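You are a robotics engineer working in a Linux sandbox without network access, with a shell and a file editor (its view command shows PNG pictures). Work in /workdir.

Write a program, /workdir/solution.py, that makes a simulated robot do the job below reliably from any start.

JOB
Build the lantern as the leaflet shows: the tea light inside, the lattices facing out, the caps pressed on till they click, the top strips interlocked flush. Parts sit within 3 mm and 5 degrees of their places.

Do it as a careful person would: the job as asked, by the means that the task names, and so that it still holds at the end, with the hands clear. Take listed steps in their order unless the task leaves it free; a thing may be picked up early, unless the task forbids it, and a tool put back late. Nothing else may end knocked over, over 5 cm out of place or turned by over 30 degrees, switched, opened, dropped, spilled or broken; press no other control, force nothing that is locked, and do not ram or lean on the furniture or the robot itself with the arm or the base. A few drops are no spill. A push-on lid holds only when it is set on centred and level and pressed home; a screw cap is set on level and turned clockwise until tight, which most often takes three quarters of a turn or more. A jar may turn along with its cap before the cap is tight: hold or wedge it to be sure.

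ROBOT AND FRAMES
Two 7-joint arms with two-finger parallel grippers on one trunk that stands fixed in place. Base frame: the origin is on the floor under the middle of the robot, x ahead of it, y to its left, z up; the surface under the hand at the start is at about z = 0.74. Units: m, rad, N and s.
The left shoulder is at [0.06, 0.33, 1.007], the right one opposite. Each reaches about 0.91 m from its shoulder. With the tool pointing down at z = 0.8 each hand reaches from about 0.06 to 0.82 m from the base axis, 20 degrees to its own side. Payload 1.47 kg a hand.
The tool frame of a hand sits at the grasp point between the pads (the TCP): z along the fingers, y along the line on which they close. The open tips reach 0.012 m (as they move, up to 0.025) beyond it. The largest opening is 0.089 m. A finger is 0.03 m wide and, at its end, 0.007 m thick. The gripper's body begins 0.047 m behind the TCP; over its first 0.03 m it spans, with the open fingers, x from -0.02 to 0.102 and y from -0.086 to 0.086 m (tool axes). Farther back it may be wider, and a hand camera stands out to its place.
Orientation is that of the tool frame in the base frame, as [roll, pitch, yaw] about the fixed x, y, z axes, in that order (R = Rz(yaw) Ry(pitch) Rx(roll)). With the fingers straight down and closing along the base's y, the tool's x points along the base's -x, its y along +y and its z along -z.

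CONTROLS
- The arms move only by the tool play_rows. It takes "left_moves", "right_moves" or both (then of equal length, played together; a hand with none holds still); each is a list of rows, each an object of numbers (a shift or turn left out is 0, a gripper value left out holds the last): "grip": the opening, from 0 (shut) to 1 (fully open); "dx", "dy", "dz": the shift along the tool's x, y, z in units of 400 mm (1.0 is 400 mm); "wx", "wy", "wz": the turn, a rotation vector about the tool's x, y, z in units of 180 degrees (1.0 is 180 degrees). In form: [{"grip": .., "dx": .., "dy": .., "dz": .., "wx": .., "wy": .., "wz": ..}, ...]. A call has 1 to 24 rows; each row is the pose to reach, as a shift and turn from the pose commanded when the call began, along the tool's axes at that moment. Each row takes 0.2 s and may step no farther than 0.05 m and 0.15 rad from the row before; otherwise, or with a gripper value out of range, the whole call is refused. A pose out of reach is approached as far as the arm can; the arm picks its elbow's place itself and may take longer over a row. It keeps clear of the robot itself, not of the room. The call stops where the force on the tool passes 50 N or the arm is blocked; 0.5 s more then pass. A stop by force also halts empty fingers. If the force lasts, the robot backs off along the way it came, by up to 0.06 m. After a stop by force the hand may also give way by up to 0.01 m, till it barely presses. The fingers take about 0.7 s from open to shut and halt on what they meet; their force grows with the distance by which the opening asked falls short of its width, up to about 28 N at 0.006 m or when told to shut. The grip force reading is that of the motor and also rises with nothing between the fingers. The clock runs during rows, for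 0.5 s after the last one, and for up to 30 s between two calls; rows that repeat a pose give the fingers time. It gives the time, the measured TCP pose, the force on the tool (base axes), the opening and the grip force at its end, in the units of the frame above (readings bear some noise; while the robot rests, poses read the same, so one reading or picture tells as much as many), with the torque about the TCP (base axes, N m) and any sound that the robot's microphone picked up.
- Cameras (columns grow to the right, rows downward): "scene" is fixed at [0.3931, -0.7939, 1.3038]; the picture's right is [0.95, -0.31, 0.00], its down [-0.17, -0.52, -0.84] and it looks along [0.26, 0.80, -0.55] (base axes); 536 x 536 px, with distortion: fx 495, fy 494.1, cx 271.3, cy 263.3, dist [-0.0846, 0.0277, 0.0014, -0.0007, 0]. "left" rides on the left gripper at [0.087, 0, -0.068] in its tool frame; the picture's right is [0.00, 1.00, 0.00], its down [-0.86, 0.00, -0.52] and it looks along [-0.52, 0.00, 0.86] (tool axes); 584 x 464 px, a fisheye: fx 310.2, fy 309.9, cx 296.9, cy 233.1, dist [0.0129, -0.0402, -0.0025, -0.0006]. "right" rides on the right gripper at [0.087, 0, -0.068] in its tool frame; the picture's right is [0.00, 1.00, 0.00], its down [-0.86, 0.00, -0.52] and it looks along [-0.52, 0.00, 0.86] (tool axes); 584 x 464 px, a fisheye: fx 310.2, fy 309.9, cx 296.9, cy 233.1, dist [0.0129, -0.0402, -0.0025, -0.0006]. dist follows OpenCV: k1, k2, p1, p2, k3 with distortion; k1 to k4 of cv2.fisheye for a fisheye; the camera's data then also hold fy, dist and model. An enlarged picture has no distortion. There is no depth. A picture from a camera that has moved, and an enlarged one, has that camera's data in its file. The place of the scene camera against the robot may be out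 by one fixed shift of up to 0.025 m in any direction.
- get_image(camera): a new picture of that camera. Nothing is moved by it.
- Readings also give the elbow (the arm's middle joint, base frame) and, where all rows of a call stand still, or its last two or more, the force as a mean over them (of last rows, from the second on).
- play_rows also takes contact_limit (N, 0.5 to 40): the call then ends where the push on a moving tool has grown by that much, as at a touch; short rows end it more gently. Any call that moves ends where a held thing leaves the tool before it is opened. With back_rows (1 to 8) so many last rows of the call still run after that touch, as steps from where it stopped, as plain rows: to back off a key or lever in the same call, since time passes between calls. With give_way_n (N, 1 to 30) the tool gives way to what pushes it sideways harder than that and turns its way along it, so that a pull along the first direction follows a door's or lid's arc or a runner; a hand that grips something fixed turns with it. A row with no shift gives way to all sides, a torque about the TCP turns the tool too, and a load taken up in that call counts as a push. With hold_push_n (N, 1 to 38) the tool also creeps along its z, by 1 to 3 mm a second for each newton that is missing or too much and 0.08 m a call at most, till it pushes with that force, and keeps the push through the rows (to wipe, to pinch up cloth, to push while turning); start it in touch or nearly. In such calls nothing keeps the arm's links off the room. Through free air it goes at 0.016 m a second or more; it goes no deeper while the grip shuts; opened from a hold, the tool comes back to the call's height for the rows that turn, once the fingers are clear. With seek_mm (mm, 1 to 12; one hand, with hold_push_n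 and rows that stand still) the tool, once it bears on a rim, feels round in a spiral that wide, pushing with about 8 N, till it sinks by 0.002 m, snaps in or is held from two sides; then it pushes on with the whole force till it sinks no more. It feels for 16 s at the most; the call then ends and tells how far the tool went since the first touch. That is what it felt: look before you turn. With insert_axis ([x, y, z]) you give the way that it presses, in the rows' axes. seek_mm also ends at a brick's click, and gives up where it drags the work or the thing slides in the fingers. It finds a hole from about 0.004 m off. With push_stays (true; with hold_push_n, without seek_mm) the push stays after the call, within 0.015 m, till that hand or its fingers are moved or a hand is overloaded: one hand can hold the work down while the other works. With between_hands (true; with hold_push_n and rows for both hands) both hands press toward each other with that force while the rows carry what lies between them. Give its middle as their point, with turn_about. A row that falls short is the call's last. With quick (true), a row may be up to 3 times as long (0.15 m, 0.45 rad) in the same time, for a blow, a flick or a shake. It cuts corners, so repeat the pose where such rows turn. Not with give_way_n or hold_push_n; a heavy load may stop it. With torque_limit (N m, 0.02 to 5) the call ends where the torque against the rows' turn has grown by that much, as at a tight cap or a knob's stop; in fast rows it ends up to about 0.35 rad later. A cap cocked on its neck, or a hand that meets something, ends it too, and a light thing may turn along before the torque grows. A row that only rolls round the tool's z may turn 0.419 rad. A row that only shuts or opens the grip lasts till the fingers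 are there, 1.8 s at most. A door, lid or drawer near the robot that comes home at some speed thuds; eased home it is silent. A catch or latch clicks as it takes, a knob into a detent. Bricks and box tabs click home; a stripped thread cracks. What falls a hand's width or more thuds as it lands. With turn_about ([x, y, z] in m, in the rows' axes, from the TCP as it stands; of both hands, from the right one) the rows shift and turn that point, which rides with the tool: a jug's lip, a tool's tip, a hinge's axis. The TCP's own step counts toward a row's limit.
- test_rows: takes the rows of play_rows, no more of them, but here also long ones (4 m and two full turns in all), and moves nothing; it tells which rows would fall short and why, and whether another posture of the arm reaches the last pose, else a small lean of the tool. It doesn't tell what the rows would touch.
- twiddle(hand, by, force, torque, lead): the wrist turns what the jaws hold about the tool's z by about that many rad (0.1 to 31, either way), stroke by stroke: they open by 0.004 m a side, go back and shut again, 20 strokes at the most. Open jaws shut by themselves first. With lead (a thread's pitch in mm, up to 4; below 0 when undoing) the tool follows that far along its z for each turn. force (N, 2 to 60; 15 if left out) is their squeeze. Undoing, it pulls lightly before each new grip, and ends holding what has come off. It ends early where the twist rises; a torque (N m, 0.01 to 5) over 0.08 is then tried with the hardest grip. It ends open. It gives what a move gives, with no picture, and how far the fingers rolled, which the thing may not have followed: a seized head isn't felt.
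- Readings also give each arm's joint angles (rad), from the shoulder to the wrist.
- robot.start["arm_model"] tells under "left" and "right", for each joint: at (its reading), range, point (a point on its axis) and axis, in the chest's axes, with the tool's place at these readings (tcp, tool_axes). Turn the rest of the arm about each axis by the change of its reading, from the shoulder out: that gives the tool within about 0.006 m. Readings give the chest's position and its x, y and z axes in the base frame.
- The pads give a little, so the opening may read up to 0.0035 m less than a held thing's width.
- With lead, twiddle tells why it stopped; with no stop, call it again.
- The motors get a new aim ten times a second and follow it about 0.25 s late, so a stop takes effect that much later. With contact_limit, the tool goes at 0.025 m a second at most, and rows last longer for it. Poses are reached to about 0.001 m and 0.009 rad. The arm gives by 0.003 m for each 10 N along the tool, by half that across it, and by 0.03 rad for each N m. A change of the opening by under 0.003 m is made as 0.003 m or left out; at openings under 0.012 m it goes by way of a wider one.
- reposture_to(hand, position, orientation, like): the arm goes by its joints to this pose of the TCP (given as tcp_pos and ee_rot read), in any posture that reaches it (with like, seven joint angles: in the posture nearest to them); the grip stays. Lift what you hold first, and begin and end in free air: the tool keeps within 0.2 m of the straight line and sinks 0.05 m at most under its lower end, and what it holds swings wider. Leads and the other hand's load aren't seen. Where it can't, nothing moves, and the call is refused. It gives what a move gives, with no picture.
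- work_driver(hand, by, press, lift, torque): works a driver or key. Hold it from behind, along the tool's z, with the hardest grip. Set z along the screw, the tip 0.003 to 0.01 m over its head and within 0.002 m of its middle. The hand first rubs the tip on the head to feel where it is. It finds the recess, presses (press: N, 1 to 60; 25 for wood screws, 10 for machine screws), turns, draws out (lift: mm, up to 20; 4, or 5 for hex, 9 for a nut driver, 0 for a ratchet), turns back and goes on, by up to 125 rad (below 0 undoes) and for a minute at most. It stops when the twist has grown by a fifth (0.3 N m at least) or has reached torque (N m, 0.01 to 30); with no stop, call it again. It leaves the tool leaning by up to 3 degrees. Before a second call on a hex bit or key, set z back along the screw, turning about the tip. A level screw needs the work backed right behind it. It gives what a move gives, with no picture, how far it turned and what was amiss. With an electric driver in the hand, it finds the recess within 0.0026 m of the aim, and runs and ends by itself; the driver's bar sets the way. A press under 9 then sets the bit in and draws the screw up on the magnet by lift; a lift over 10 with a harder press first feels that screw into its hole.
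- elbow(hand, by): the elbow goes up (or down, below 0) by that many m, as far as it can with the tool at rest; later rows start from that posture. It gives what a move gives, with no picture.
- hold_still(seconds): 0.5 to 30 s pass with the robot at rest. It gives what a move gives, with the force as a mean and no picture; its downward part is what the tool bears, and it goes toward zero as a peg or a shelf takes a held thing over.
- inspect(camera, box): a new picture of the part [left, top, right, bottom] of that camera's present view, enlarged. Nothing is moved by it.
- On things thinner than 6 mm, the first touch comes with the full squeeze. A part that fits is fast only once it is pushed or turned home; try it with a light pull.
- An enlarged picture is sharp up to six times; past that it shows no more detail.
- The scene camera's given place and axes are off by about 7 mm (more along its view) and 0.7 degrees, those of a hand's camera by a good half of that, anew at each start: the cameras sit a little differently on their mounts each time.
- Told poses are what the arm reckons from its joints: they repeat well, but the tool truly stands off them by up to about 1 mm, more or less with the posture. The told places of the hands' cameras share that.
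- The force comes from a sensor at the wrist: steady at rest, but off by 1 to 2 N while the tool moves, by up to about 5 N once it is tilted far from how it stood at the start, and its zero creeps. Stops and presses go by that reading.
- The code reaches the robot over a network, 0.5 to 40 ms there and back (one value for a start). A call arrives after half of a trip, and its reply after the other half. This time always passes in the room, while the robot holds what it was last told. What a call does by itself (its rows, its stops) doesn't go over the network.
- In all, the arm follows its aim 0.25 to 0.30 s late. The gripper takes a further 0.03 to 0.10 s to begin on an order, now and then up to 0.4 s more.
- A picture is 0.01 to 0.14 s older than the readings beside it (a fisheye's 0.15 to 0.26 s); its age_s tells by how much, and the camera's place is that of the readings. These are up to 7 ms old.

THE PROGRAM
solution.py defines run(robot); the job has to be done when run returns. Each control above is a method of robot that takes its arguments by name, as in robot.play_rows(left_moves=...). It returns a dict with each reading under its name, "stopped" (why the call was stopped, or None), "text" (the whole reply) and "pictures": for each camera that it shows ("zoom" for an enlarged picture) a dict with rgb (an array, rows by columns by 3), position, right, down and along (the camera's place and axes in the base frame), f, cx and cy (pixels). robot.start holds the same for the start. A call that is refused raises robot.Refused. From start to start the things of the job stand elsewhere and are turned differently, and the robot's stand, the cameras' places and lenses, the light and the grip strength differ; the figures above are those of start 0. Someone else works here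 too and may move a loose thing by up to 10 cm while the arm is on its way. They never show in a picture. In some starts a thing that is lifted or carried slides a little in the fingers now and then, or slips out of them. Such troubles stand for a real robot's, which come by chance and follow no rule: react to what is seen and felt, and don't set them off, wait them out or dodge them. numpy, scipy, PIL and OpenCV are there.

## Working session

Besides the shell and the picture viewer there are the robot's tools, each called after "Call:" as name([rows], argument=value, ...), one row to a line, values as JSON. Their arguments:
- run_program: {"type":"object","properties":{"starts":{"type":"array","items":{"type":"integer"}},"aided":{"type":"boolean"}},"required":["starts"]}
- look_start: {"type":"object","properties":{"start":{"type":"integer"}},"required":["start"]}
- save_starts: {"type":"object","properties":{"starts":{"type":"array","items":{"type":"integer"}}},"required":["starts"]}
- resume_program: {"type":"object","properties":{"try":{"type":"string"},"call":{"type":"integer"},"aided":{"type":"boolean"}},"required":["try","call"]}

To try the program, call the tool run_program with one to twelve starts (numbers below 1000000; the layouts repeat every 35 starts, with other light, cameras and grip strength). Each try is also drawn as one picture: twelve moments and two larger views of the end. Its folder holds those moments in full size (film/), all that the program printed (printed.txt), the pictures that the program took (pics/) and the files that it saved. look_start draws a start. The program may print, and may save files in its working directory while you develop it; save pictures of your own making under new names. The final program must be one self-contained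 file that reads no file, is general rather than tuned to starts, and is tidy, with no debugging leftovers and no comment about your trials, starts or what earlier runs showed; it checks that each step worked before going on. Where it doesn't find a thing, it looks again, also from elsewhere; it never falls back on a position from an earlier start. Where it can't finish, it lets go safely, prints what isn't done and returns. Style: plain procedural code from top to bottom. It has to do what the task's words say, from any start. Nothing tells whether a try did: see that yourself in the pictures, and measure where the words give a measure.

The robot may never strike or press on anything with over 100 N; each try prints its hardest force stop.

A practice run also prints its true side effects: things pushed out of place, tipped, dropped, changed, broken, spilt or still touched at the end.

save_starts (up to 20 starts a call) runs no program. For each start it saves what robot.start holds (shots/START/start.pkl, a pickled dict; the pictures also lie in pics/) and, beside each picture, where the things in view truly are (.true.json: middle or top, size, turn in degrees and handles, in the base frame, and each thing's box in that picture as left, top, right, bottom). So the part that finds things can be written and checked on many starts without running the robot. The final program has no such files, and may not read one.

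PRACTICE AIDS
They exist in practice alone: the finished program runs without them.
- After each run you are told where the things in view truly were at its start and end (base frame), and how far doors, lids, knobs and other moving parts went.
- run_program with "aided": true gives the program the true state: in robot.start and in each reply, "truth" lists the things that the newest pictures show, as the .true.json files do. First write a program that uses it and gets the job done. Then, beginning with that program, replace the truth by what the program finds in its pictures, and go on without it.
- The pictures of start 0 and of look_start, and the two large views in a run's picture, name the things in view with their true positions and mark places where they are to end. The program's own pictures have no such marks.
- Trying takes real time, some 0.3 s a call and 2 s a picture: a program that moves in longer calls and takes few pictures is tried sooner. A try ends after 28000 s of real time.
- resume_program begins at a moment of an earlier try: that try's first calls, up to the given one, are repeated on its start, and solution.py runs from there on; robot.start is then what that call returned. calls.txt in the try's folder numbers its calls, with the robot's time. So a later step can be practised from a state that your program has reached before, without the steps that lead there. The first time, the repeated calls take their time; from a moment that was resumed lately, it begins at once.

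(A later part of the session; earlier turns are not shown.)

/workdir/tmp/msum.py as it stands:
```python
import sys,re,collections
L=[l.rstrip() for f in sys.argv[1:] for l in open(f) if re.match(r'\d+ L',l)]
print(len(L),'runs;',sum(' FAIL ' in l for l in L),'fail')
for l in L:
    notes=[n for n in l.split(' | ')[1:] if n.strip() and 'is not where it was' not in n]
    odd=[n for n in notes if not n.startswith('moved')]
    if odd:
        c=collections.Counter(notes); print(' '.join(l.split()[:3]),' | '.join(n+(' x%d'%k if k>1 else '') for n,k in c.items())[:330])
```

```bash
cd /workdir && sed -n 120,270p src/l_right.py
```

```text
def slide_search(kind, start, firm, movable=()):
    """The cheapest ways for sliding a part from the start to every place, keeping off the firm boxes and, where that is
    no great detour, off the movable ones. Returns each cell's cost (as a length) and the cell before it."""
    tall = [B for B in firm if corners([B])[:, 2].max() > cell["table"] + 0.03]
    burden = 1.0 * ground_cells(firm, 0) + 3.0 * ground_cells(tall, 0) + 0.02 * ground_cells(movable, 0.002)
    burden += 0.01 * ground_cells(firm, 0.008) + 0.002 * ground_cells(tall, 0.03) + 0.002 * ~cell["area"]
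    reach = 55
    there = shifted(start, np.r_[MAP_CORNER + reach * MAP_STEP, 0] - apply(start, middle_of(kind)))
    footprint = ground_cells(placed(there, SHAPES[kind]["boxes"]), -0.001)[:2 * reach + 1, :2 * reach + 1]
    prices = 1 + 0.5 * cv2.filter2D(burden, -1, footprint.astype(float)) + 5000 * (cell["inland"] == 0)
    prices = SLIDE_CELLS * MAP_STEP * prices[::SLIDE_CELLS, ::SLIDE_CELLS]
    cells, steps = np.arange(prices.size).reshape(prices.shape), [(1, 0), (0, 1), (1, 1), (1, -1)]
    ends = np.array([np.roll(cells, step, (0, 1)).ravel() for step in steps])
    lengths = np.linalg.norm(steps, axis=1)[:, None] * (prices.ravel() + prices.ravel()[ends]) / 2
    graph = sparse.csr_matrix((lengths.ravel(), (np.tile(cells.ravel(), len(steps)), ends.ravel())))
    costs, before = csgraph.dijkstra(graph, False, cells[slide_cell(kind, start)], return_predecessors=True)
    return costs.reshape(prices.shape), before


def slide_way(kind, start, goal, costs, before):
    """The shifts, in small steps, that take a part from the start to the goal."""
    chain = [np.ravel_multi_index(slide_cell(kind, goal), costs.shape)]
    while before[chain[-1]] >= 0:
        chain.append(before[chain[-1]])
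    stops = np.transpose(np.unravel_index(chain[::-1], costs.shape)) * SLIDE_CELLS * MAP_STEP
    stops = np.array([(0, 0), *ndimage.gaussian_filter1d(stops - stops[0], 2, axis=0, mode="nearest")[2:-2:2], (goal - start)[:2, 3]])
    return np.c_[stops, np.zeros(len(stops))]


def rack_under(panel):
    """The rack on which a fallen panel can be pressed level and slid along, and where to press; or None twice."""
    offsets = grid((-0.04, 0, -0.054), (0.041, 0.001, 0.055), 0.009).reshape(-1, 3)
    spots = apply(panel["pose"], middle_of("panel") + offsets[np.argsort(np.linalg.norm(offsets, axis=1))])
    for rack in cell["fixtures"] if abs(panel["pose"][2, 1]) > np.cos(25 * DEG) else []:
        beyond = abs(apply(inverse(rack[0]), spots)) - rack[1]
        over = (beyond[:, :2].max(axis=1) < -0.008) & (beyond[:, 2] > 0)
        if over.any() and corners([rack])[:, 2].max() < cell["table"] + 0.03:
            return rack, spots[over][0]
    return None, None


def press_spots(part):
    """Where the finger tips may press on a part to drag it, with their costs. A panel that is propped, but not well up on
    a rack, is best taken low, so that its prop stays; a steep one can only be taken by its top."""
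    kind, T = part["kind"], part["pose"]
    if kind == "frame":
        return [(0, apply(T, point * MM)) for point, _, _ in grip_spots(kind)]
    middle = apply(T, middle_of(kind))
    if kind == "post" or kind.endswith("strip"):
        return [(2 * abs(along), middle + along * T[:3, 2 * (kind == "post")]) for along in (0, -0.025, 0.025, -0.05, 0.05)]
    if kind != "panel" or abs(T[2, 1]) > np.cos(2 * DEG):
        return [(0, middle)]
    if rack_under(part)[0]:
        return [(0, rack_under(part)[1])]
    downhill = unit(T[:3, 1] * T[2, 1] - UP)
    if abs(T[2, 1]) < np.cos(25 * DEG):
        return [(0, apply(T, 0.95 * np.sign(T[2, :3]) * (abs(T[2, :3]) > 0.2) * (0.0485, 0, 0.062) + middle_of(kind)))]
    return [(0.2, middle), (0, middle + 0.025 * downhill)]


def top_of(part, spot):
    """The part's highest point round a spot, or None if it is not there."""
    eyes = spot + [(x, y, 0.2) for x in (-0.005, 0, 0.005) for y in (-0.005, 0, 0.005)]
    drop = min(ray_hits(eyes, -UP, *B).min() for B in solid(part))
    return spot + UP * (0.2 - drop) if np.isfinite(drop) else None


def plan_drag(part, way):
    """The longest stretch of the way along which a hand can drag the part: that stretch, the hand and its poses; or None."""
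    tops = [(cost, top_of(part, spot)) for cost, spot in press_spots(part)]
    stances = [(0.0, 0), (0.3, 0), (0.6, 0)] + [(-0.32, -12), (-0.5, -12), (0.8, 12)] * (part["kind"] in ROUND)
    for count in (60, 36, 24, 14, 8, 4):
        options = [(cost + abs(lean) + 0.05 * abs(across), np.array([shifted(tips_on(top, yaw, lean, across), shift) for shift in way[:count]]))
                   for cost, top in tops if top is not None and on_table(top + way[:count], 0).all()
                   for lean, across in stances for yaw in np.arange(12) * np.pi / 6]
        found = first_workable(options, 0, obstacles(part)[1:])
        if found:
            return (way[:count], *found)
    return None


def drag(part, way, hand, poses):
    """Press the finger tips on the part and take it along the way; then see where it and those that it touched are."""
    print("drag", part["kind"], hand, len(way), apply(part["pose"], middle_of(part["kind"]))[:2].round(3).tolist(), way[-1].round(3).tolist(), poses[0][2, 2])
    touched = [other for other in cell["parts"] if other is not part and other["kind"] in SMALL + ("frame",) and "seat" not in other
               and gaps([shifted(part["pose"], shift) for shift in way], SHAPES[part["kind"]]["boxes"], solid(other)).min() < 0.003]
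    travel(hand, shifted(poses[0], UP * 0.03), 0)
    if feel(hand, -UP * 0.04, 3, 0.003):
        start, done, stalls = tool(hand), 0, 0
        while done < len(way) and stalls < 2:
            rows = [shifted(start, shift + UP * (cell["command"][hand] - start)[2, 3]) for shift in way[done:done + 6]]
            reached = done + 6
            if play(hand, rows, hold_push_n=8, contact_limit=15):
                reached = 1 + np.argmin(np.linalg.norm(way[:, :2] - (tool(hand) - start)[:2, 3], axis=1))
            stalls, done = 0 if reached > done + 1 else stalls + 1, max(done, reached)
        part["pose"] = shifted(part["pose"], (tool(hand) - start)[:3, 3] * (1, 1, 0))
    nudge(hand, pose(UP * BACK_OFF))
    for moved in [part] + touched:
        examine(moved)


def drag_clear(part):
    """Drag the part to where it has more room. Returns whether there was a way to."""
    kind, start, others = part["kind"], part["pose"], obstacles(part)[1:]
    search = slide_search(kind, start, others)
    lying = shifted(start, -np.r_[apply(start, middle_of(kind))[:2], corners(solid(part))[:, 2].min()])
    for margin in (0.026, 0.008):
        goals = free_spots(placed(lying, SHAPES[kind]["boxes"]), [0], others, margin) @ lying
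        costs = [search[0][slide_cell(kind, goal)] + 0.1 * k / len(goals) for k, goal in enumerate(goals)]
        for k in [k for k in np.argsort(costs) if np.linalg.norm((goals[k] - start)[:2, 3]) > 0.025][:5]:
            found = plan_drag(part, slide_way(kind, start, goals[k], *search))
            if found:
                drag(part, *found)
                return True
    return False


def drag_to_edge(panel):
    """Do one move towards sliding a fallen panel part way over the table's edge, where it can be taken by its faces:
    clear its way, or drag it. Returns whether there was one."""
    flat, boxes = laid("panel", panel["pose"], np.array([0, np.copysign(1, panel["pose"][2, 1]), 0])), SHAPES["panel"]["boxes"]
    propped = panel["pose"][2, 3] + panel["pose"][2, :3] @ middle_of("panel") > cell["table"] + 0.006
    movable = [part for part in cell["parts"] if part["kind"] in SMALL + ("frame",) and "seat" not in part
               and (not propped or gaps([flat], boxes, solid(part))[0] > 0)]
    others, middle, tries = obstacles(panel, *movable), apply(flat, middle_of("panel")), 0
    rack = rack_under(panel)[0]
    search = slide_search("panel", flat, [B for B in others[1:] if B is not rack], [B for part in movable for B in solid(part)])
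    rim = map_points(middle[2])[(cell["inland"] > 0.003) & (cell["inland"] < 0.005) & (np.indices(MAP_SIZE).sum(axis=0) % 10 == 0)]
    goals = [shifted(flat, point - middle) for point in rim if point[0] < 0.7 and np.linalg.norm(point - middle) > 0.012]
    sides = useful_sides(panel) or list(itertools.product(HANDS, (1, -1)))
    for goal in sorted(goals, key=lambda goal: search[0][slide_cell("panel", goal)]):
        if gaps([goal], boxes, others[1:])[0] < 0.004 or not any(
                stand_up(dict(panel, pose=goal), others, facing(any_grasps("panel"), side), [hand]) for hand, side in sides):
            continue
        way = slide_way("panel", flat, goal, *search)
        needed = [B for shift in [*way[::3], way[-1]] for B in placed(shifted(flat, shift), boxes)]
        blocking = [part for part in movable if gaps([np.eye(4)], solid(part), needed)[0] < 0.002]
        if blocking:
            chosen = plan_aside(blocking[0], standing(blocking[0]["kind"]), placed(np.eye(4), needed, 0.015))
            if chosen:
                set_aside(blocking[0], chosen)
                return True
        found = plan_drag(panel, way)
        if found:
            drag(panel, *found)
            return True
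        tries += 1
        if tries == 12:
            break
    return drag_clear(panel)
```

```bash
cd /workdir && cat /tmp/bash_jobs.1000/e1f197e5838a/rc; ls tmp/m_*.txt; python tmp/msum.py tmp/m_a.txt tmp/m_b.txt
```

```text
tmp/m_a.txt
tmp/m_b.txt
tmp/m_new.txt
tmp/m_old.txt
373 runs; 2 fail
59 L27 FAIL moved lower strip [0.493 0.095] [0.464 0.129] | Trouble: no way to move the lower strip @ base x4 | GAVE UP gave up on set base
192 L0 ok moved base [0.618 0.077] [0.647 0.104] | HIT -1.2 row 1 w 0.022 0.089 view_from
417 L1 FAIL moved cap [ 0.826 -0.204] [ 0.921 -0.18 ] | DRAG cap [ 0.921 -0.18 ] [0.528 0.182] x5 | Trouble: the fingers get no hold of the cap @ cap x5 | GAVE UP gave up on fit nextcat: /tmp/bash_jobs.1000/e1f197e5838a/rc: No such file or directory
```

```bash
cd /workdir && wc -l src/*.py && cat src/j_work.py
```

```text
    74 src/a_geom.py
   140 src/b_shapes.py
   176 src/c_fit.py
   103 src/d_arm.py
    72 src/e_map.py
   121 src/f_find.py
   192 src/g_move.py
   248 src/h_look.py
   188 src/i_plan.py
   492 src/j_work.py
   365 src/k_lost.py
   270 src/l_right.py
   105 src/z_run.py
  2546 total


# ---------------------------------------------------------------- picking and placing

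ROUND = ("light", "cap")
SMALL = ("light", "cap", "lower strip", "upper strip")


def the_base():
    return of_kind("base")[0]


def levelled(T, like):
    """T with the height and slope of the pose like: only its shift and turn on the table are kept."""
    return pose(np.r_[T[:2, 3], like[2, 3]], turn(UP * yaw_of(T @ inverse(like))) @ like[:3, :3])


def lantern_shape(members):
    """The parts as one shape, in the base's axes."""
    forms, seats = [SHAPES[part["kind"]] for part in members], [part.get("seat", np.eye(4)) for part in members]
    whole = {"boxes": [B for form, seat in zip(forms, seats) for B in placed(seat, form["boxes"])],
             "points": np.concatenate([apply(seat, form["points"]) for form, seat in zip(forms, seats)])}
    for name in ("tangents", "normals_a", "normals_b"):
        whole[name] = np.concatenate([form[name] @ seat[:3, :3].T for form, seat in zip(forms, seats)])
    for name in ("rounding", "weights"):
        whole[name] = np.concatenate([form[name] for form in forms])
    return whole


def move_lantern(T):
    the_base()["pose"] = T
    for part in seated():
        part["pose"] = T @ part["seat"]


def locate_lantern(picture, doubt=1):
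    """Fit the base with all that is seated on it. Returns its pose as this picture shows it."""
    members = [the_base()] + seated()
    T, match = best_fit(picture, lantern_shape(members), the_base()["pose"], (2.5 * doubt ** 0.3, 2.5 * doubt ** 0.3, 1.2, 0.15, 0.15, doubt),
                        screens_for(picture, *members))
    if match < 0.6:
        the_base()["lost"] = True
        raise Trouble("the lantern is not where it was")
    move_lantern(levelled(T, pose(UP * cell["table"])))
    return T


def locate_place(picture, kind, seat):
    """Where a place in the lantern is in this picture: by the whole lantern first, then by the parts that form it."""
    T = locate_lantern(picture)
    if kind == "panel":
        members = [post for post in of_kind("post") if np.linalg.norm(post["seat"][:2, 3] - seat[:2, 3]) < 0.06]
    elif kind == "cap" or kind.endswith("strip"):
        members = [part for part in seated() if part["kind"] in ("frame", "lower strip")]
    else:
        return T @ seat
    mouth = T @ shifted(seat, UP * SINK[kind])
    finer, match = fit_shape(picture, lantern_shape(members), T, (0.8, 0.8, 0.6, 0.15, 0.15, 0.4),
                             screens_for(picture, *members), mouth, search=False)
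    trace(picture, lantern_shape(members), screens_for(picture, *members), T, finer, match, mouth)
    return (finer if match > 0.6 else T) @ seat


def locate_held(picture, hand):
    """Find how the part really sits between the fingers; if it has slid or swung there, try all along the pads."""
    part = cell["held"][hand]
    form, screens = SHAPES[part["kind"]], screens_for(picture, part)
    spread = (1.8, 0.8, 1.8, 0.4, 0.4 if part["kind"] == "panel" else 1.0, 0.4)
    pads = picture["tool"] @ pose((0, 0, tip_reach(part["thickness"]) - 0.012))
    guess = picture["tool"] @ part["gripped"]
    T, match = best_fit(picture, form, guess, spread, screens, pads)
    if match < 0.86:
        slid = [shifted(guess, -UP * slide) for slide in np.arange(0, min(0.036, 0.8 * corners(form["boxes"])[:, 2].max()), 0.005)]
        T, match = better_fit(picture, form, T, match, slid, (2.5, 0.8, 2.5, 0.6, 4, 0.5), screens, pads)
    if match < 0.55:
        part["lost"] = True
        raise Trouble("the %s does not sit in the fingers as it should" % part["kind"])
    part.update(pose=T, grip=inverse(picture["tool"]) @ T)
    if not near(guess, T, 3 * MM, 2 * DEG):
        part["gripped"] = part["grip"]


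def locate_part(picture, part, lengthwise=2.5):
    """Fit a loose part; a panel may have come to lean in its slot. Returns its pose as this picture shows it."""
    if not upright(part) and part["kind"] != "panel" or part["pose"][2, 2] < np.cos(8 * DEG):
        T, match = fit_views(part, part["pose"], [picture], True)
        trace(picture, SHAPES[part["kind"]], screens_for(picture, part), part["pose"], T, match, None)
        if match < 0.6:
            part["lost"] = True
            raise Trouble("the %s is not where it was" % part["kind"])
        part["pose"] = settled(part["kind"], T)
        return pose(T[:3, 3], part["pose"][:3, :3])
    form, screens, spin = SHAPES[part["kind"]], screens_for(picture, part), 0.01 if part["kind"] in ROUND else 1.5
    T, match = best_fit(picture, form, part["pose"], (lengthwise, 2.5, 0.7, 0.2, 0.2, spin), screens)
    resting = levelled(T, part["pose"])
    if match < 0.85 and part["kind"] == "panel":
        leaning = [part["pose"] @ pose(UP * 0.015, turn((lean * DEG, 0, 0))) @ pose(-UP * 0.015) for lean in range(-6, 7, 2)]
        T, match = better_fit(picture, form, T, match, leaning, (1.5, 1, 0.5, 0.7, 0.2, 0.5), screens)
        resting = pose(np.r_[T[:2, 3], resting[2, 3]], T[:3, :3])
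    if match < 0.6:
        part["lost"] = True
        raise Trouble("the %s is not where it was" % part["kind"])
    part["pose"] = resting
    return pose(T[:3, 3], resting[:3, :3])


def pick(hand, part, grasp):
    """Look at the part from just above it, grip it and lift it free. Returns False if it has to be planned anew."""
    is_strip = part["kind"].endswith("strip") and upright(part)
    if is_strip:  # Only a view from the side shows its notches, and tells its middle well.
        side = part["pose"][:3, 1] * np.sign(dot(part["pose"][:3, 1], cell["shoulder"][hand] - part["pose"][:3, 3]))
        picture = look(view_from(part["pose"][:3, 3], 0.2, 0.6 * side - UP, [hand]), corners(solid(part)))
        locate_part(picture, part)
        if tell_notches(part, [picture]):
            return False
    planned = part["pose"]
    travel(hand, backed_off(planned @ grasp["closing"]), grasp["width"])
    picture = look(hand, corners(solid(part)))
    goal = locate_part(picture, part, 0.3 if is_strip else 2.5) @ grasp["closing"]
    if np.linalg.norm(planned[:3, 2] - part["pose"][:3, 2]) * size_of(part["kind"]) > 3 * MM:
        return False
    nudge(hand, backed_off(goal, 0.03) @ inverse(picture["tool"]))
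    if feel(hand, 0.03 * goal[:3, 2], 5):
        short = dot(goal[:3, 3] - tool(hand)[:3, 3], goal[:3, 2])
        print("  touched", short * 1000)
        nudge(hand, pose(-goal[:3, 2] * (0.002 if short < 0.004 else BACK_OFF)))
        if short >= 0.004:
            raise Trouble("the fingers met something over the %s" % part["kind"])
    take_up(hand, part, grasp)
    return True


def lift_for(part, grasp):
    """The shift that takes a part free of where it was, once the fingers have shut on it."""
    T = part["pose"] @ grasp["closing"] @ inverse(grasp["pose"])
    trailing = max(cell["table"] - corners(placed(T, SHAPES[part["kind"]]["boxes"]))[:, 2].min(), 0)
    return (T[:3, 2] if T[2, 2] > np.cos(10 * DEG) else UP) * (LIFT.get(part["kind"], 0.01) + trailing)


def take_up(hand, part, grasp):
    """Shut the fingers on the part and lift it free."""
    lift = lift_for(part, grasp)
    set_opening(hand, 0)
    print("  width", opening(hand), cell["reading"][hand + "_contact_force"], cell["reading"][hand + "_finger_force"])
    part.update(grip=inverse(grasp["pose"]), gripped=inverse(grasp["pose"]), thickness=grasp["thickness"],
                origin=levelled(part["pose"] @ grasp["closing"] @ inverse(grasp["pose"]), part["pose"]))
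    cell["held"][hand] = part
    check_hold(hand)
    if feel(hand, lift, 10) or opening(hand) > grasp["thickness"] + 3 * MM:
        let_go(hand)
        part["lost"] = True
        raise Trouble("the %s did not come up as it should" % part["kind"])


def let_go(hand):
    """Open the fingers and draw them back."""
    cell["held"].pop(hand, None)
    set_opening(hand, opening(hand) + 2 * SPARE)
    nudge(hand, pose(-BACK_OFF * tool(hand)[:3, 2]))


# What has to be in the picture round a place, beside the part that is held over it.
VIEW = {"light": box(-60, 60, -60, 60, 0, 6), "post": box(-35, 35, -35, 35, -10, 0), "panel": box(-68, 68, -30, 30, 100, 150),
        "frame": box(-70, 70, -70, 70, 0, 25), "cap": box(-30, 30, -30, 30, 0, 11),
        "lower strip": box(-72, 72, -30, 30, 0, 8), "upper strip": box(-72, 72, -30, 30, 0, 8)}


def align(hand, seat, rise, tolerance, aside=(0, 0, 0)):
    """Bring the held part over its place by pictures that show both. Returns the height at which the tool seats it."""
    part = cell["held"][hand]
    for _ in range(4):
        picture = look(hand, corners(solid(part) + placed(the_base()["pose"] @ seat, [VIEW[part["kind"]]])))
        target = shifted(locate_place(picture, part["kind"], seat), UP * rise + aside)
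        locate_held(picture, hand)
        if part["kind"] in ROUND:
            target = target @ level(0, 0, 0, yaw_of(inverse(target) @ part["pose"]))
        shift = target[:3, 3] - part["pose"][:3, 3]
        crooked = np.linalg.norm(to_vector(inverse(part["pose"]) @ target)[3:]) > (1.5 if part["kind"] in ROUND else 0.6) * DEG
        print("  align", to_vector(inverse(part["pose"]) @ target) * 1000)
        floor = tool(hand)[2, 3] + shift[2] - rise
        sink = UP * min(shift[2] + 0.003, 0)
        there = np.linalg.norm(shift[:2]) < tolerance and not crooked
        nudge(hand, shifted(target @ inverse(part["pose"]) if crooked else pose(shift * ((0.7, 0.7, 1) if there else 1)), -sink))
        if sink.any() and feel(hand, sink, 3, 0.002) or there:
            break
    return floor


def lower(hand, floor, force):
    """Lower the held part to the height floor, gently at the mouth and at the bottom. Returns how far above it it stops."""
    sink = SINK[cell["held"][hand]["kind"]]
    for end, step in [(sink - 0.008, 0.002), (0.006, 0.005)] * (sink > 0.05) + [(-0.004, 0.002)]:
        way = floor + end - tool(hand)[2, 3]
        if way < 0 and feel(hand, UP * way, force, step):
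            break
    return tool(hand)[2, 3] - floor


def insert(hand, seat):
    """Lower the held part into its place; where it lands on a rim, lift it, look again and try a little to one side."""
    part = cell["held"][hand]
    kind = part["kind"]
    travel(hand, shifted(the_base()["pose"] @ seat, UP * approach_height(kind)) @ inverse(part["grip"]))
    ahead, first_grip = unit(np.cross(tool(hand)[:3, 1], UP)), None
    for x, y in ((0, 0), (0, 0), (1.3, 0), (-1.3, 0), (0, 1.2), (0, -1.2), (2.3, 0), (-2.3, 0), (3.5, 0), (-3.5, 0)):
        aside, top = (x * ahead + y * tool(hand)[:3, 1]) * MM, tool(hand)[2, 3]
        if kind == "panel":
            align(hand, seat, approach_height(kind), 0.003, aside)
            first_grip = part["grip"] if first_grip is None else first_grip
            if np.linalg.norm(to_vector(inverse(first_grip) @ part["grip"])[3:]) > 8 * DEG:
                break
            if feel(hand, UP * (SINK[kind] + HOVER / 2 - approach_height(kind)), 3, 0.002):
                print("  pin touched")
                feel(hand, UP * (top - tool(hand)[2, 3]), 8)
                continue
        floor = align(hand, seat, SINK[kind] + HOVER * (0.5 if kind == "panel" else 0.7), 0.001, aside)
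        for force in (3, 6, 10) if kind.endswith("strip") else (3, 6):
            short = lower(hand, floor, force)
            print("  down", force, round(short * 1000, 1), cell["reading"][hand + "_contact_force"])
            if short < {"cap": 0.0045, "panel": 0.005 if force == 3 else 0.03}.get(kind, 0.0025):
                return
            if short > SINK[kind] - 0.0022:
                break
        feel(hand, UP * (top - tool(hand)[2, 3]), 8)
    raise Trouble("the %s does not go into its place" % kind)


def sits(kind, T, place):
    """Whether a part at T sits in that place; a cap may stand higher, as it is yet to be pressed on."""
    if kind in ROUND:
        place = place @ level(0, 0, 0, yaw_of(inverse(place) @ T))
    return near(place, T, 0.006 if kind == "cap" else 0.0035, 4 * DEG)


def check_seat(hand, part, seat):
    """See, with the hand drawn back, whether the part that was let go sits in its place."""
    part["pose"] = the_base()["pose"] @ seat
    picture = look(hand, corners(solid(part) + placed(part["pose"], [VIEW[part["kind"]]])))
    target = locate_place(picture, part["kind"], seat)
    T, match = best_fit(picture, SHAPES[part["kind"]], target, (0.8, 0.8, 2, 0.6, 0.6, 0.01 if part["kind"] in ROUND else 0.6),
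                        screens_for(picture, part))
    print("  seat", round(match, 2), to_vector(inverse(target) @ T) / ([MM] * 3 + [DEG] * 3))
    part["pose"] = T
    if match < 0.55:
        part["lost"] = True
    if match < 0.55 or not sits(part["kind"], T, target):
        raise Trouble("the %s does not sit in its place" % part["kind"])


def lantern_room(T):
    """The room that the finished lantern takes up."""
    return placed(T, [box(-74, 74, -74, 74, 0, 182)])


def free_spots(boxes, yaws, keep_clear, margin):
    """Poses on the open table for these boxes, the farther from its edge the taller they are.
    Most of them, and the first, suit both hands and lie well inland."""
    inland = margin * (0.5 + 20 * corners(boxes)[:, 2].max())
    spots = np.array([level(x, y, cell["table"], yaw) for x in np.arange(0.3, 0.76, 0.02) for y in np.arange(-0.45, 0.7, 0.02) for yaw in yaws])
    spots = spots[on_table(corners(boxes) @ spots[:, :3, :3].transpose(0, 2, 1) + spots[:, None, :3, 3], inland).all(axis=1)]
    spots = spots[gaps(spots, boxes, keep_clear) > margin]
    reach = np.max([np.linalg.norm(spots[:, :2, 3] - cell["shoulder"][hand][:2], axis=1) for hand in HANDS], axis=0)
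    reach += 0.1 * ~on_table(spots[:, :3, 3], 0.08)
    return spots[np.argsort(reach)[np.unique((np.arange(120) / 120) ** 2 * len(spots) // 1).astype(int)[:len(spots)]]]


def set_down(hand, spot):
    """Lower the held part onto the table."""
    part = cell["held"][hand]
    travel(hand, shifted(spot, UP * HOVER) @ inverse(part["grip"]))
    if part["kind"] not in ROUND:
        locate_held(look(hand, corners(solid(part))), hand)
        nudge(hand, shifted(spot, UP * HOVER) @ inverse(part["pose"]))
    feel(hand, -UP * (HOVER + 0.006), 3)
    del cell["held"][hand]
    part["pose"] = head_up(part["kind"], levelled(part["pose"], spot))


def put_back(hand):
    """Put the held part down where it came from; a fallen one will have to be looked for."""
    part = cell["held"][hand]
    rise = LIFT.get(part["kind"], 0.01)
    check_hold(hand)
    travel(hand, shifted(part["origin"], UP * rise) @ inverse(part["grip"]))
    feel(hand, -UP * (rise + 0.004), 4)
    let_go(hand)
    part["pose"] = part["origin"]
    part["lost"] = not upright(part)


def yaws_for(kind, rest):
    return np.arange(1 if kind in ROUND and rest[2, 2] > 0.9 else 8) * np.pi / 4


def plan_aside(part, rests, keep_clear=(), onward=None, choices=None, hands=HANDS):
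    """How to put a part down in the open in one of the rests, so that onward(part) can take it on from there; or None."""
    kind, others = part["kind"], obstacles(part)
    rests = [shifted(resting(kind, rotation), -UP * cell["table"]) for rotation in rests]
    for margin in (0.026, 0.008):
        options, dead_ends = [], 0
        busy = others[1:] + placed(np.eye(4), list(keep_clear) + lantern_room(the_base()["pose"]), margin)
        for spot in free_spots(placed(rests[0], SHAPES[kind]["boxes"]), yaws_for(kind, rests[0]), busy, margin):
            first = plan(part, spot @ rests, HOVER, others, choices, hands)
            if first:
                target = spot @ rests[first["target"]]
                there = dict(part, pose=head_up(kind, target), tool=target @ first["grasp"]["pose"])
                then = onward(there, others) if onward else dict(score=0)
                if then:
                    options.append(dict(first, score=first["score"] + then["score"], spot=target, then=then))
                dead_ends += not then
            if len(options) == 8 or dead_ends == 40:
                break
        for option in sorted(options, key=lambda option: -option["score"]):
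            grasp = option["grasp"]
            if find_way(option["hand"], shifted(part["pose"] @ grasp["closing"], lift_for(part, grasp)),
                        shifted(option["spot"], UP * HOVER) @ grasp["pose"], grasp["thickness"], others,
                        placed(inverse(grasp["pose"]), SHAPES[kind]["boxes"])):
                return option
    return None


def standing(kind):
    """The turns of an upright part among which the hand may choose as it puts it down; a panel stands on either end."""
    count = 12 if kind in ROUND else 4 if kind in ("post", "frame") else 2
    turns = [turn(UP * 2 * np.pi * k / count) for k in range(count)]
    return turns + [R @ turn((0, np.pi, 0)) for R in turns if kind == "panel"]


def set_aside(part, chosen):
    """Move a part as plan_aside() has chosen."""
    if chosen is None:
        raise Trouble("no way to move the %s" % part["kind"])
    print("aside", part["kind"], chosen["hand"], round(chosen["grasp"]["cost"], 2), part["pose"][:2, 3], chosen["spot"][:2, 3], chosen["spot"][2, :3])
    fallen = not upright(part)
    if pick(chosen["hand"], part, chosen["grasp"]):
        set_down(chosen["hand"], chosen["spot"])
        let_go(chosen["hand"])
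        if fallen:
            examine(part)


def free_seats(kind):
    return [the_base()["pose"] @ seat for _, seat in free_places(kind)]


def plan_fit(part, others=None, choices=None, hands=HANDS):
    """How to take a part straight to a free place, or None."""
    return plan(part, free_seats(part["kind"]), approach_height(part["kind"]), others, choices, hands)


def fit_held(hand, target):
    """Put the held part into the free place of that number."""
    part, snaps = cell["held"][hand], cell["snaps"]
    name, seat = free_places(part["kind"])[target]
    print(part["kind"], hand, name)
    insert(hand, seat)
    if part["kind"] == "cap":  # A cap that is let go while it bears on its catch may latch before it is home.
        nudge(hand, pose(UP * 0.0015))
    let_go(hand)
    check_seat(hand, part, seat)
    part.update(place=name, seat=seat, pose=the_base()["pose"] @ seat, clicked=cell["snaps"] > snaps)


def fit_part(part, chosen):
    """Take a part to its place as plan_fit() has chosen; then see how those lie that leant on it."""
    leaning = [other for other in cell["parts"] if other is not part and "seat" not in other and not upright(other)
               and gaps([np.eye(4)], solid(part), solid(other))[0] < 0.002]
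    if pick(chosen["hand"], part, chosen["grasp"]):
        fit_held(chosen["hand"], chosen["target"])
        for other in leaning:
            examine(other)


# ---------------------------------------------------------------- work with the shut fingers

def first_workable(options, width, others):
    """Of the options (cost, tool poses), the best that a hand gets through with room to spare: that hand and the poses, or None."""
    rated = []
    for hand, (cost, poses) in itertools.product(HANDS, options):
        comfort = ease(hand, np.r_[poses, shifted(poses, UP * BACK_OFF)]).min()
        if comfort > 0.05:
            rated.append((cost - 0.3 * min(comfort, 0.5) + 0.03 * np.linalg.norm(poses[0] - tool(hand)), hand, poses))
    for _, hand, poses in sorted(rated, key=lambda option: option[0]):
        if all(room(hand, some, width, others).min() > 0.004 for some in (poses[-1:], poses[:1], poses, shifted(poses, UP * BACK_OFF))):
            return hand, poses
    return None


def tips_on(point, yaw, lean, across=0):
    """The tool's pose with its shut finger tips over the point and their lowest edge as high as it; or, given a spot on them
    (mm from their middle), with that spot at the point."""
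    return shifted(pinch((0, 0, 0 if across else 15 * np.sin(lean)), yaw, lean, 0, across)["pose"], point)


def poke_pose(points, leans, spared=()):
    """A hand and its pose for bringing the shut finger tips down to the first point and along the others; least lean first."""
    found = first_workable([(lean, np.array([tips_on(point, yaw, lean) for point in points]))
                            for lean in leans for yaw in np.arange(24) * np.pi / 12], 0.01, obstacles(*spared))
    if found is None:
        raise Trouble("no hand gets there")
    return found[0], found[1][0]


def press_cap(cap):
    """Press a cap down on its pin with the finger tips until it clicks."""
    crown = cap["seat"] @ pose(UP * 0.019)
    hand, T = poke_pose([(the_base()["pose"] @ crown)[:3, 3]], [0.0, 0.1, 0.2], [cap])
    travel(hand, shifted(T, UP * 0.025), 0)
    expected = the_base()["pose"] @ crown
    picture = look(hand, corners(placed(cap["pose"], [box(-40, 40, -40, 40, 0, 20)])))
    seen = locate_place(picture, "cap", crown)
    nudge(hand, pose(T[:3, 3] + seen[:3, 3] - expected[:3, 3] + UP * 0.012 - picture["tool"][:3, 3]))
    floor, snaps = tool(hand)[2, 3] - 0.012, cell["snaps"]
    for push in [0.017] + [0.0035] * 12:
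        feel(hand, -UP * push, 18)
        force = cell["reading"][hand + "_contact_force"][2]
        print("  press", round((tool(hand)[2, 3] - floor) * 1000, 1), force, cell["reading"].get("heard"))
        cap["clicked"] |= cell["snaps"] > snaps
        if force > (22 if cap["clicked"] else 41):
            break
    nudge(hand, pose(UP * (floor + 0.025 - cell["command"][hand][2, 3])))
    if not cap["clicked"]:
        raise Trouble("a cap did not click")


def in_the_way(start, site):
    """The small parts that lie in the base's path or too near its new site."""
    path = [shifted(start, f * (site - start)[:3, 3]) for f in np.linspace(0, 1, 9)]
    return [part for part in cell["parts"] if part["kind"] in SMALL and "seat" not in part and (
        gaps(path, SHAPES["base"]["boxes"], solid(part)).min() < (0.012 if np.any(site != start) else 0)
        or part["kind"] != "light" and gaps([site], placed(np.eye(4), SHAPES["base"]["boxes"], 0.02), solid(part))[0] < 0.02)]


def choose_site():
    """Where the base is best put so that the hands reach all round it; it stays if that is good enough."""
    start = the_base()["pose"]
    firm = cell["fixtures"] + [B for part in cell["parts"] if part["kind"] not in SMALL + ("base",) for B in solid(part)]
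    needed = min(0.012, gaps([start], SHAPES["base"]["boxes"], firm)[0] - 0.001)
    shifts = np.array([(x, y, 0) for x in range(-32, 11) for y in range(-10, 11)]) * 0.01
    sites = shifted(np.broadcast_to(start, (len(shifts), 4, 4)), shifts)
    left, right = (np.linalg.norm(sites[:, :2, 3] - cell["shoulder"][hand][:2], axis=1) for hand in HANDS)
    length = np.linalg.norm(shifts, axis=1)
    costs = 40 * np.maximum(left - 0.565, 0) + np.clip((right - 0.64) / 0.08, 0, 1) + length + 0.25 * (length > 0)
    costs += 10 * ~on_table(corners(solid(the_base())) + shifts[:, None], 0.015).all(axis=1) * (length > 0)
    best, best_cost = start, np.inf
    for k in np.argsort(costs):
        if costs[k] >= best_cost:
            break
        clear = gaps([shifted(start, f * shifts[k]) for f in np.linspace(0, 1, 9)], SHAPES["base"]["boxes"], firm)
        if clear.min() > needed and (clear[-1] > 0.018 or length[k] == 0):
            cost = costs[k] + 0.25 * len(in_the_way(start, sites[k]))
            if cost < best_cost:
                best, best_cost = sites[k], cost
    return best


def set_base():
    """Clear the ground round the base and slide it within easy reach, by the finger tips in its recess."""
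    base, site = the_base(), choose_site()
    shift = (site - base["pose"])[:3, 3]
    print("site", base["pose"][:2, 3], site[:2, 3])
    passage = [B for f in np.linspace(0, 1, 5) for B in lantern_room(shifted(base["pose"], f * shift))]
    for part in in_the_way(base["pose"], site):
        set_aside(part, plan_aside(part, standing(part["kind"]), passage))
    for part in cell["parts"]:
        gone = [other for other in cell["parts"] if other["kind"] not in SMALL and part["kind"] != "light"]
        if (part["kind"] in SMALL and not plan(part, [part["pose"]], HOVER, obstacles(part, base, *gone) + lantern_room(site))
                and plan(part, [part["pose"]], HOVER)):
            set_aside(part, plan_aside(part, standing(part["kind"]), passage))
    if not shift.any():
        return
    recess = base["pose"][:3, 3] + UP * 0.016
    hand, T = poke_pose([recess + f * shift for f in np.linspace(0, 1, 5)], [0.0, 0.15, 0.3, 0.45], [base])
    travel(hand, shifted(T, UP * BACK_OFF), 0)
    picture = look(hand, corners(solid(base)))
    seen = locate_lantern(picture)[:3, 3] + UP * 0.016
    nudge(hand, pose(T[:3, 3] + seen - recess + UP * 0.015 - picture["tool"][:3, 3]))
    floor = tool(hand)[2, 3] - 0.015
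    feel(hand, -UP * 0.02, 3)
    print("  recess", hand, round((tool(hand)[2, 3] - floor) * 1000, 1), T[:3, 2])
    if tool(hand)[2, 3] - floor < 0.0035:
        nudge(hand, pose(UP * 0.001))
        start = tool(hand)[:3, 3]
        shift = (site - base["pose"])[:3, 3]
        feel(hand, shift + 0.004 * unit(shift), 12)
        print("  dragged", cell["reading"][hand + "_contact_force"])
        feel(hand, -0.003 * unit(shift), 5)
        move_lantern(shifted(base["pose"], (tool(hand)[:3, 3] - start) * (1, 1, 0)))
    nudge(hand, pose(UP * BACK_OFF))
    locate_lantern(look(hand, corners(placed(np.eye(4), solid(base), 0.01))), 5)
    if np.linalg.norm(base["pose"][:2, 3] - site[:2, 3]) > 0.02:
        raise Trouble("the base did not come along")
```

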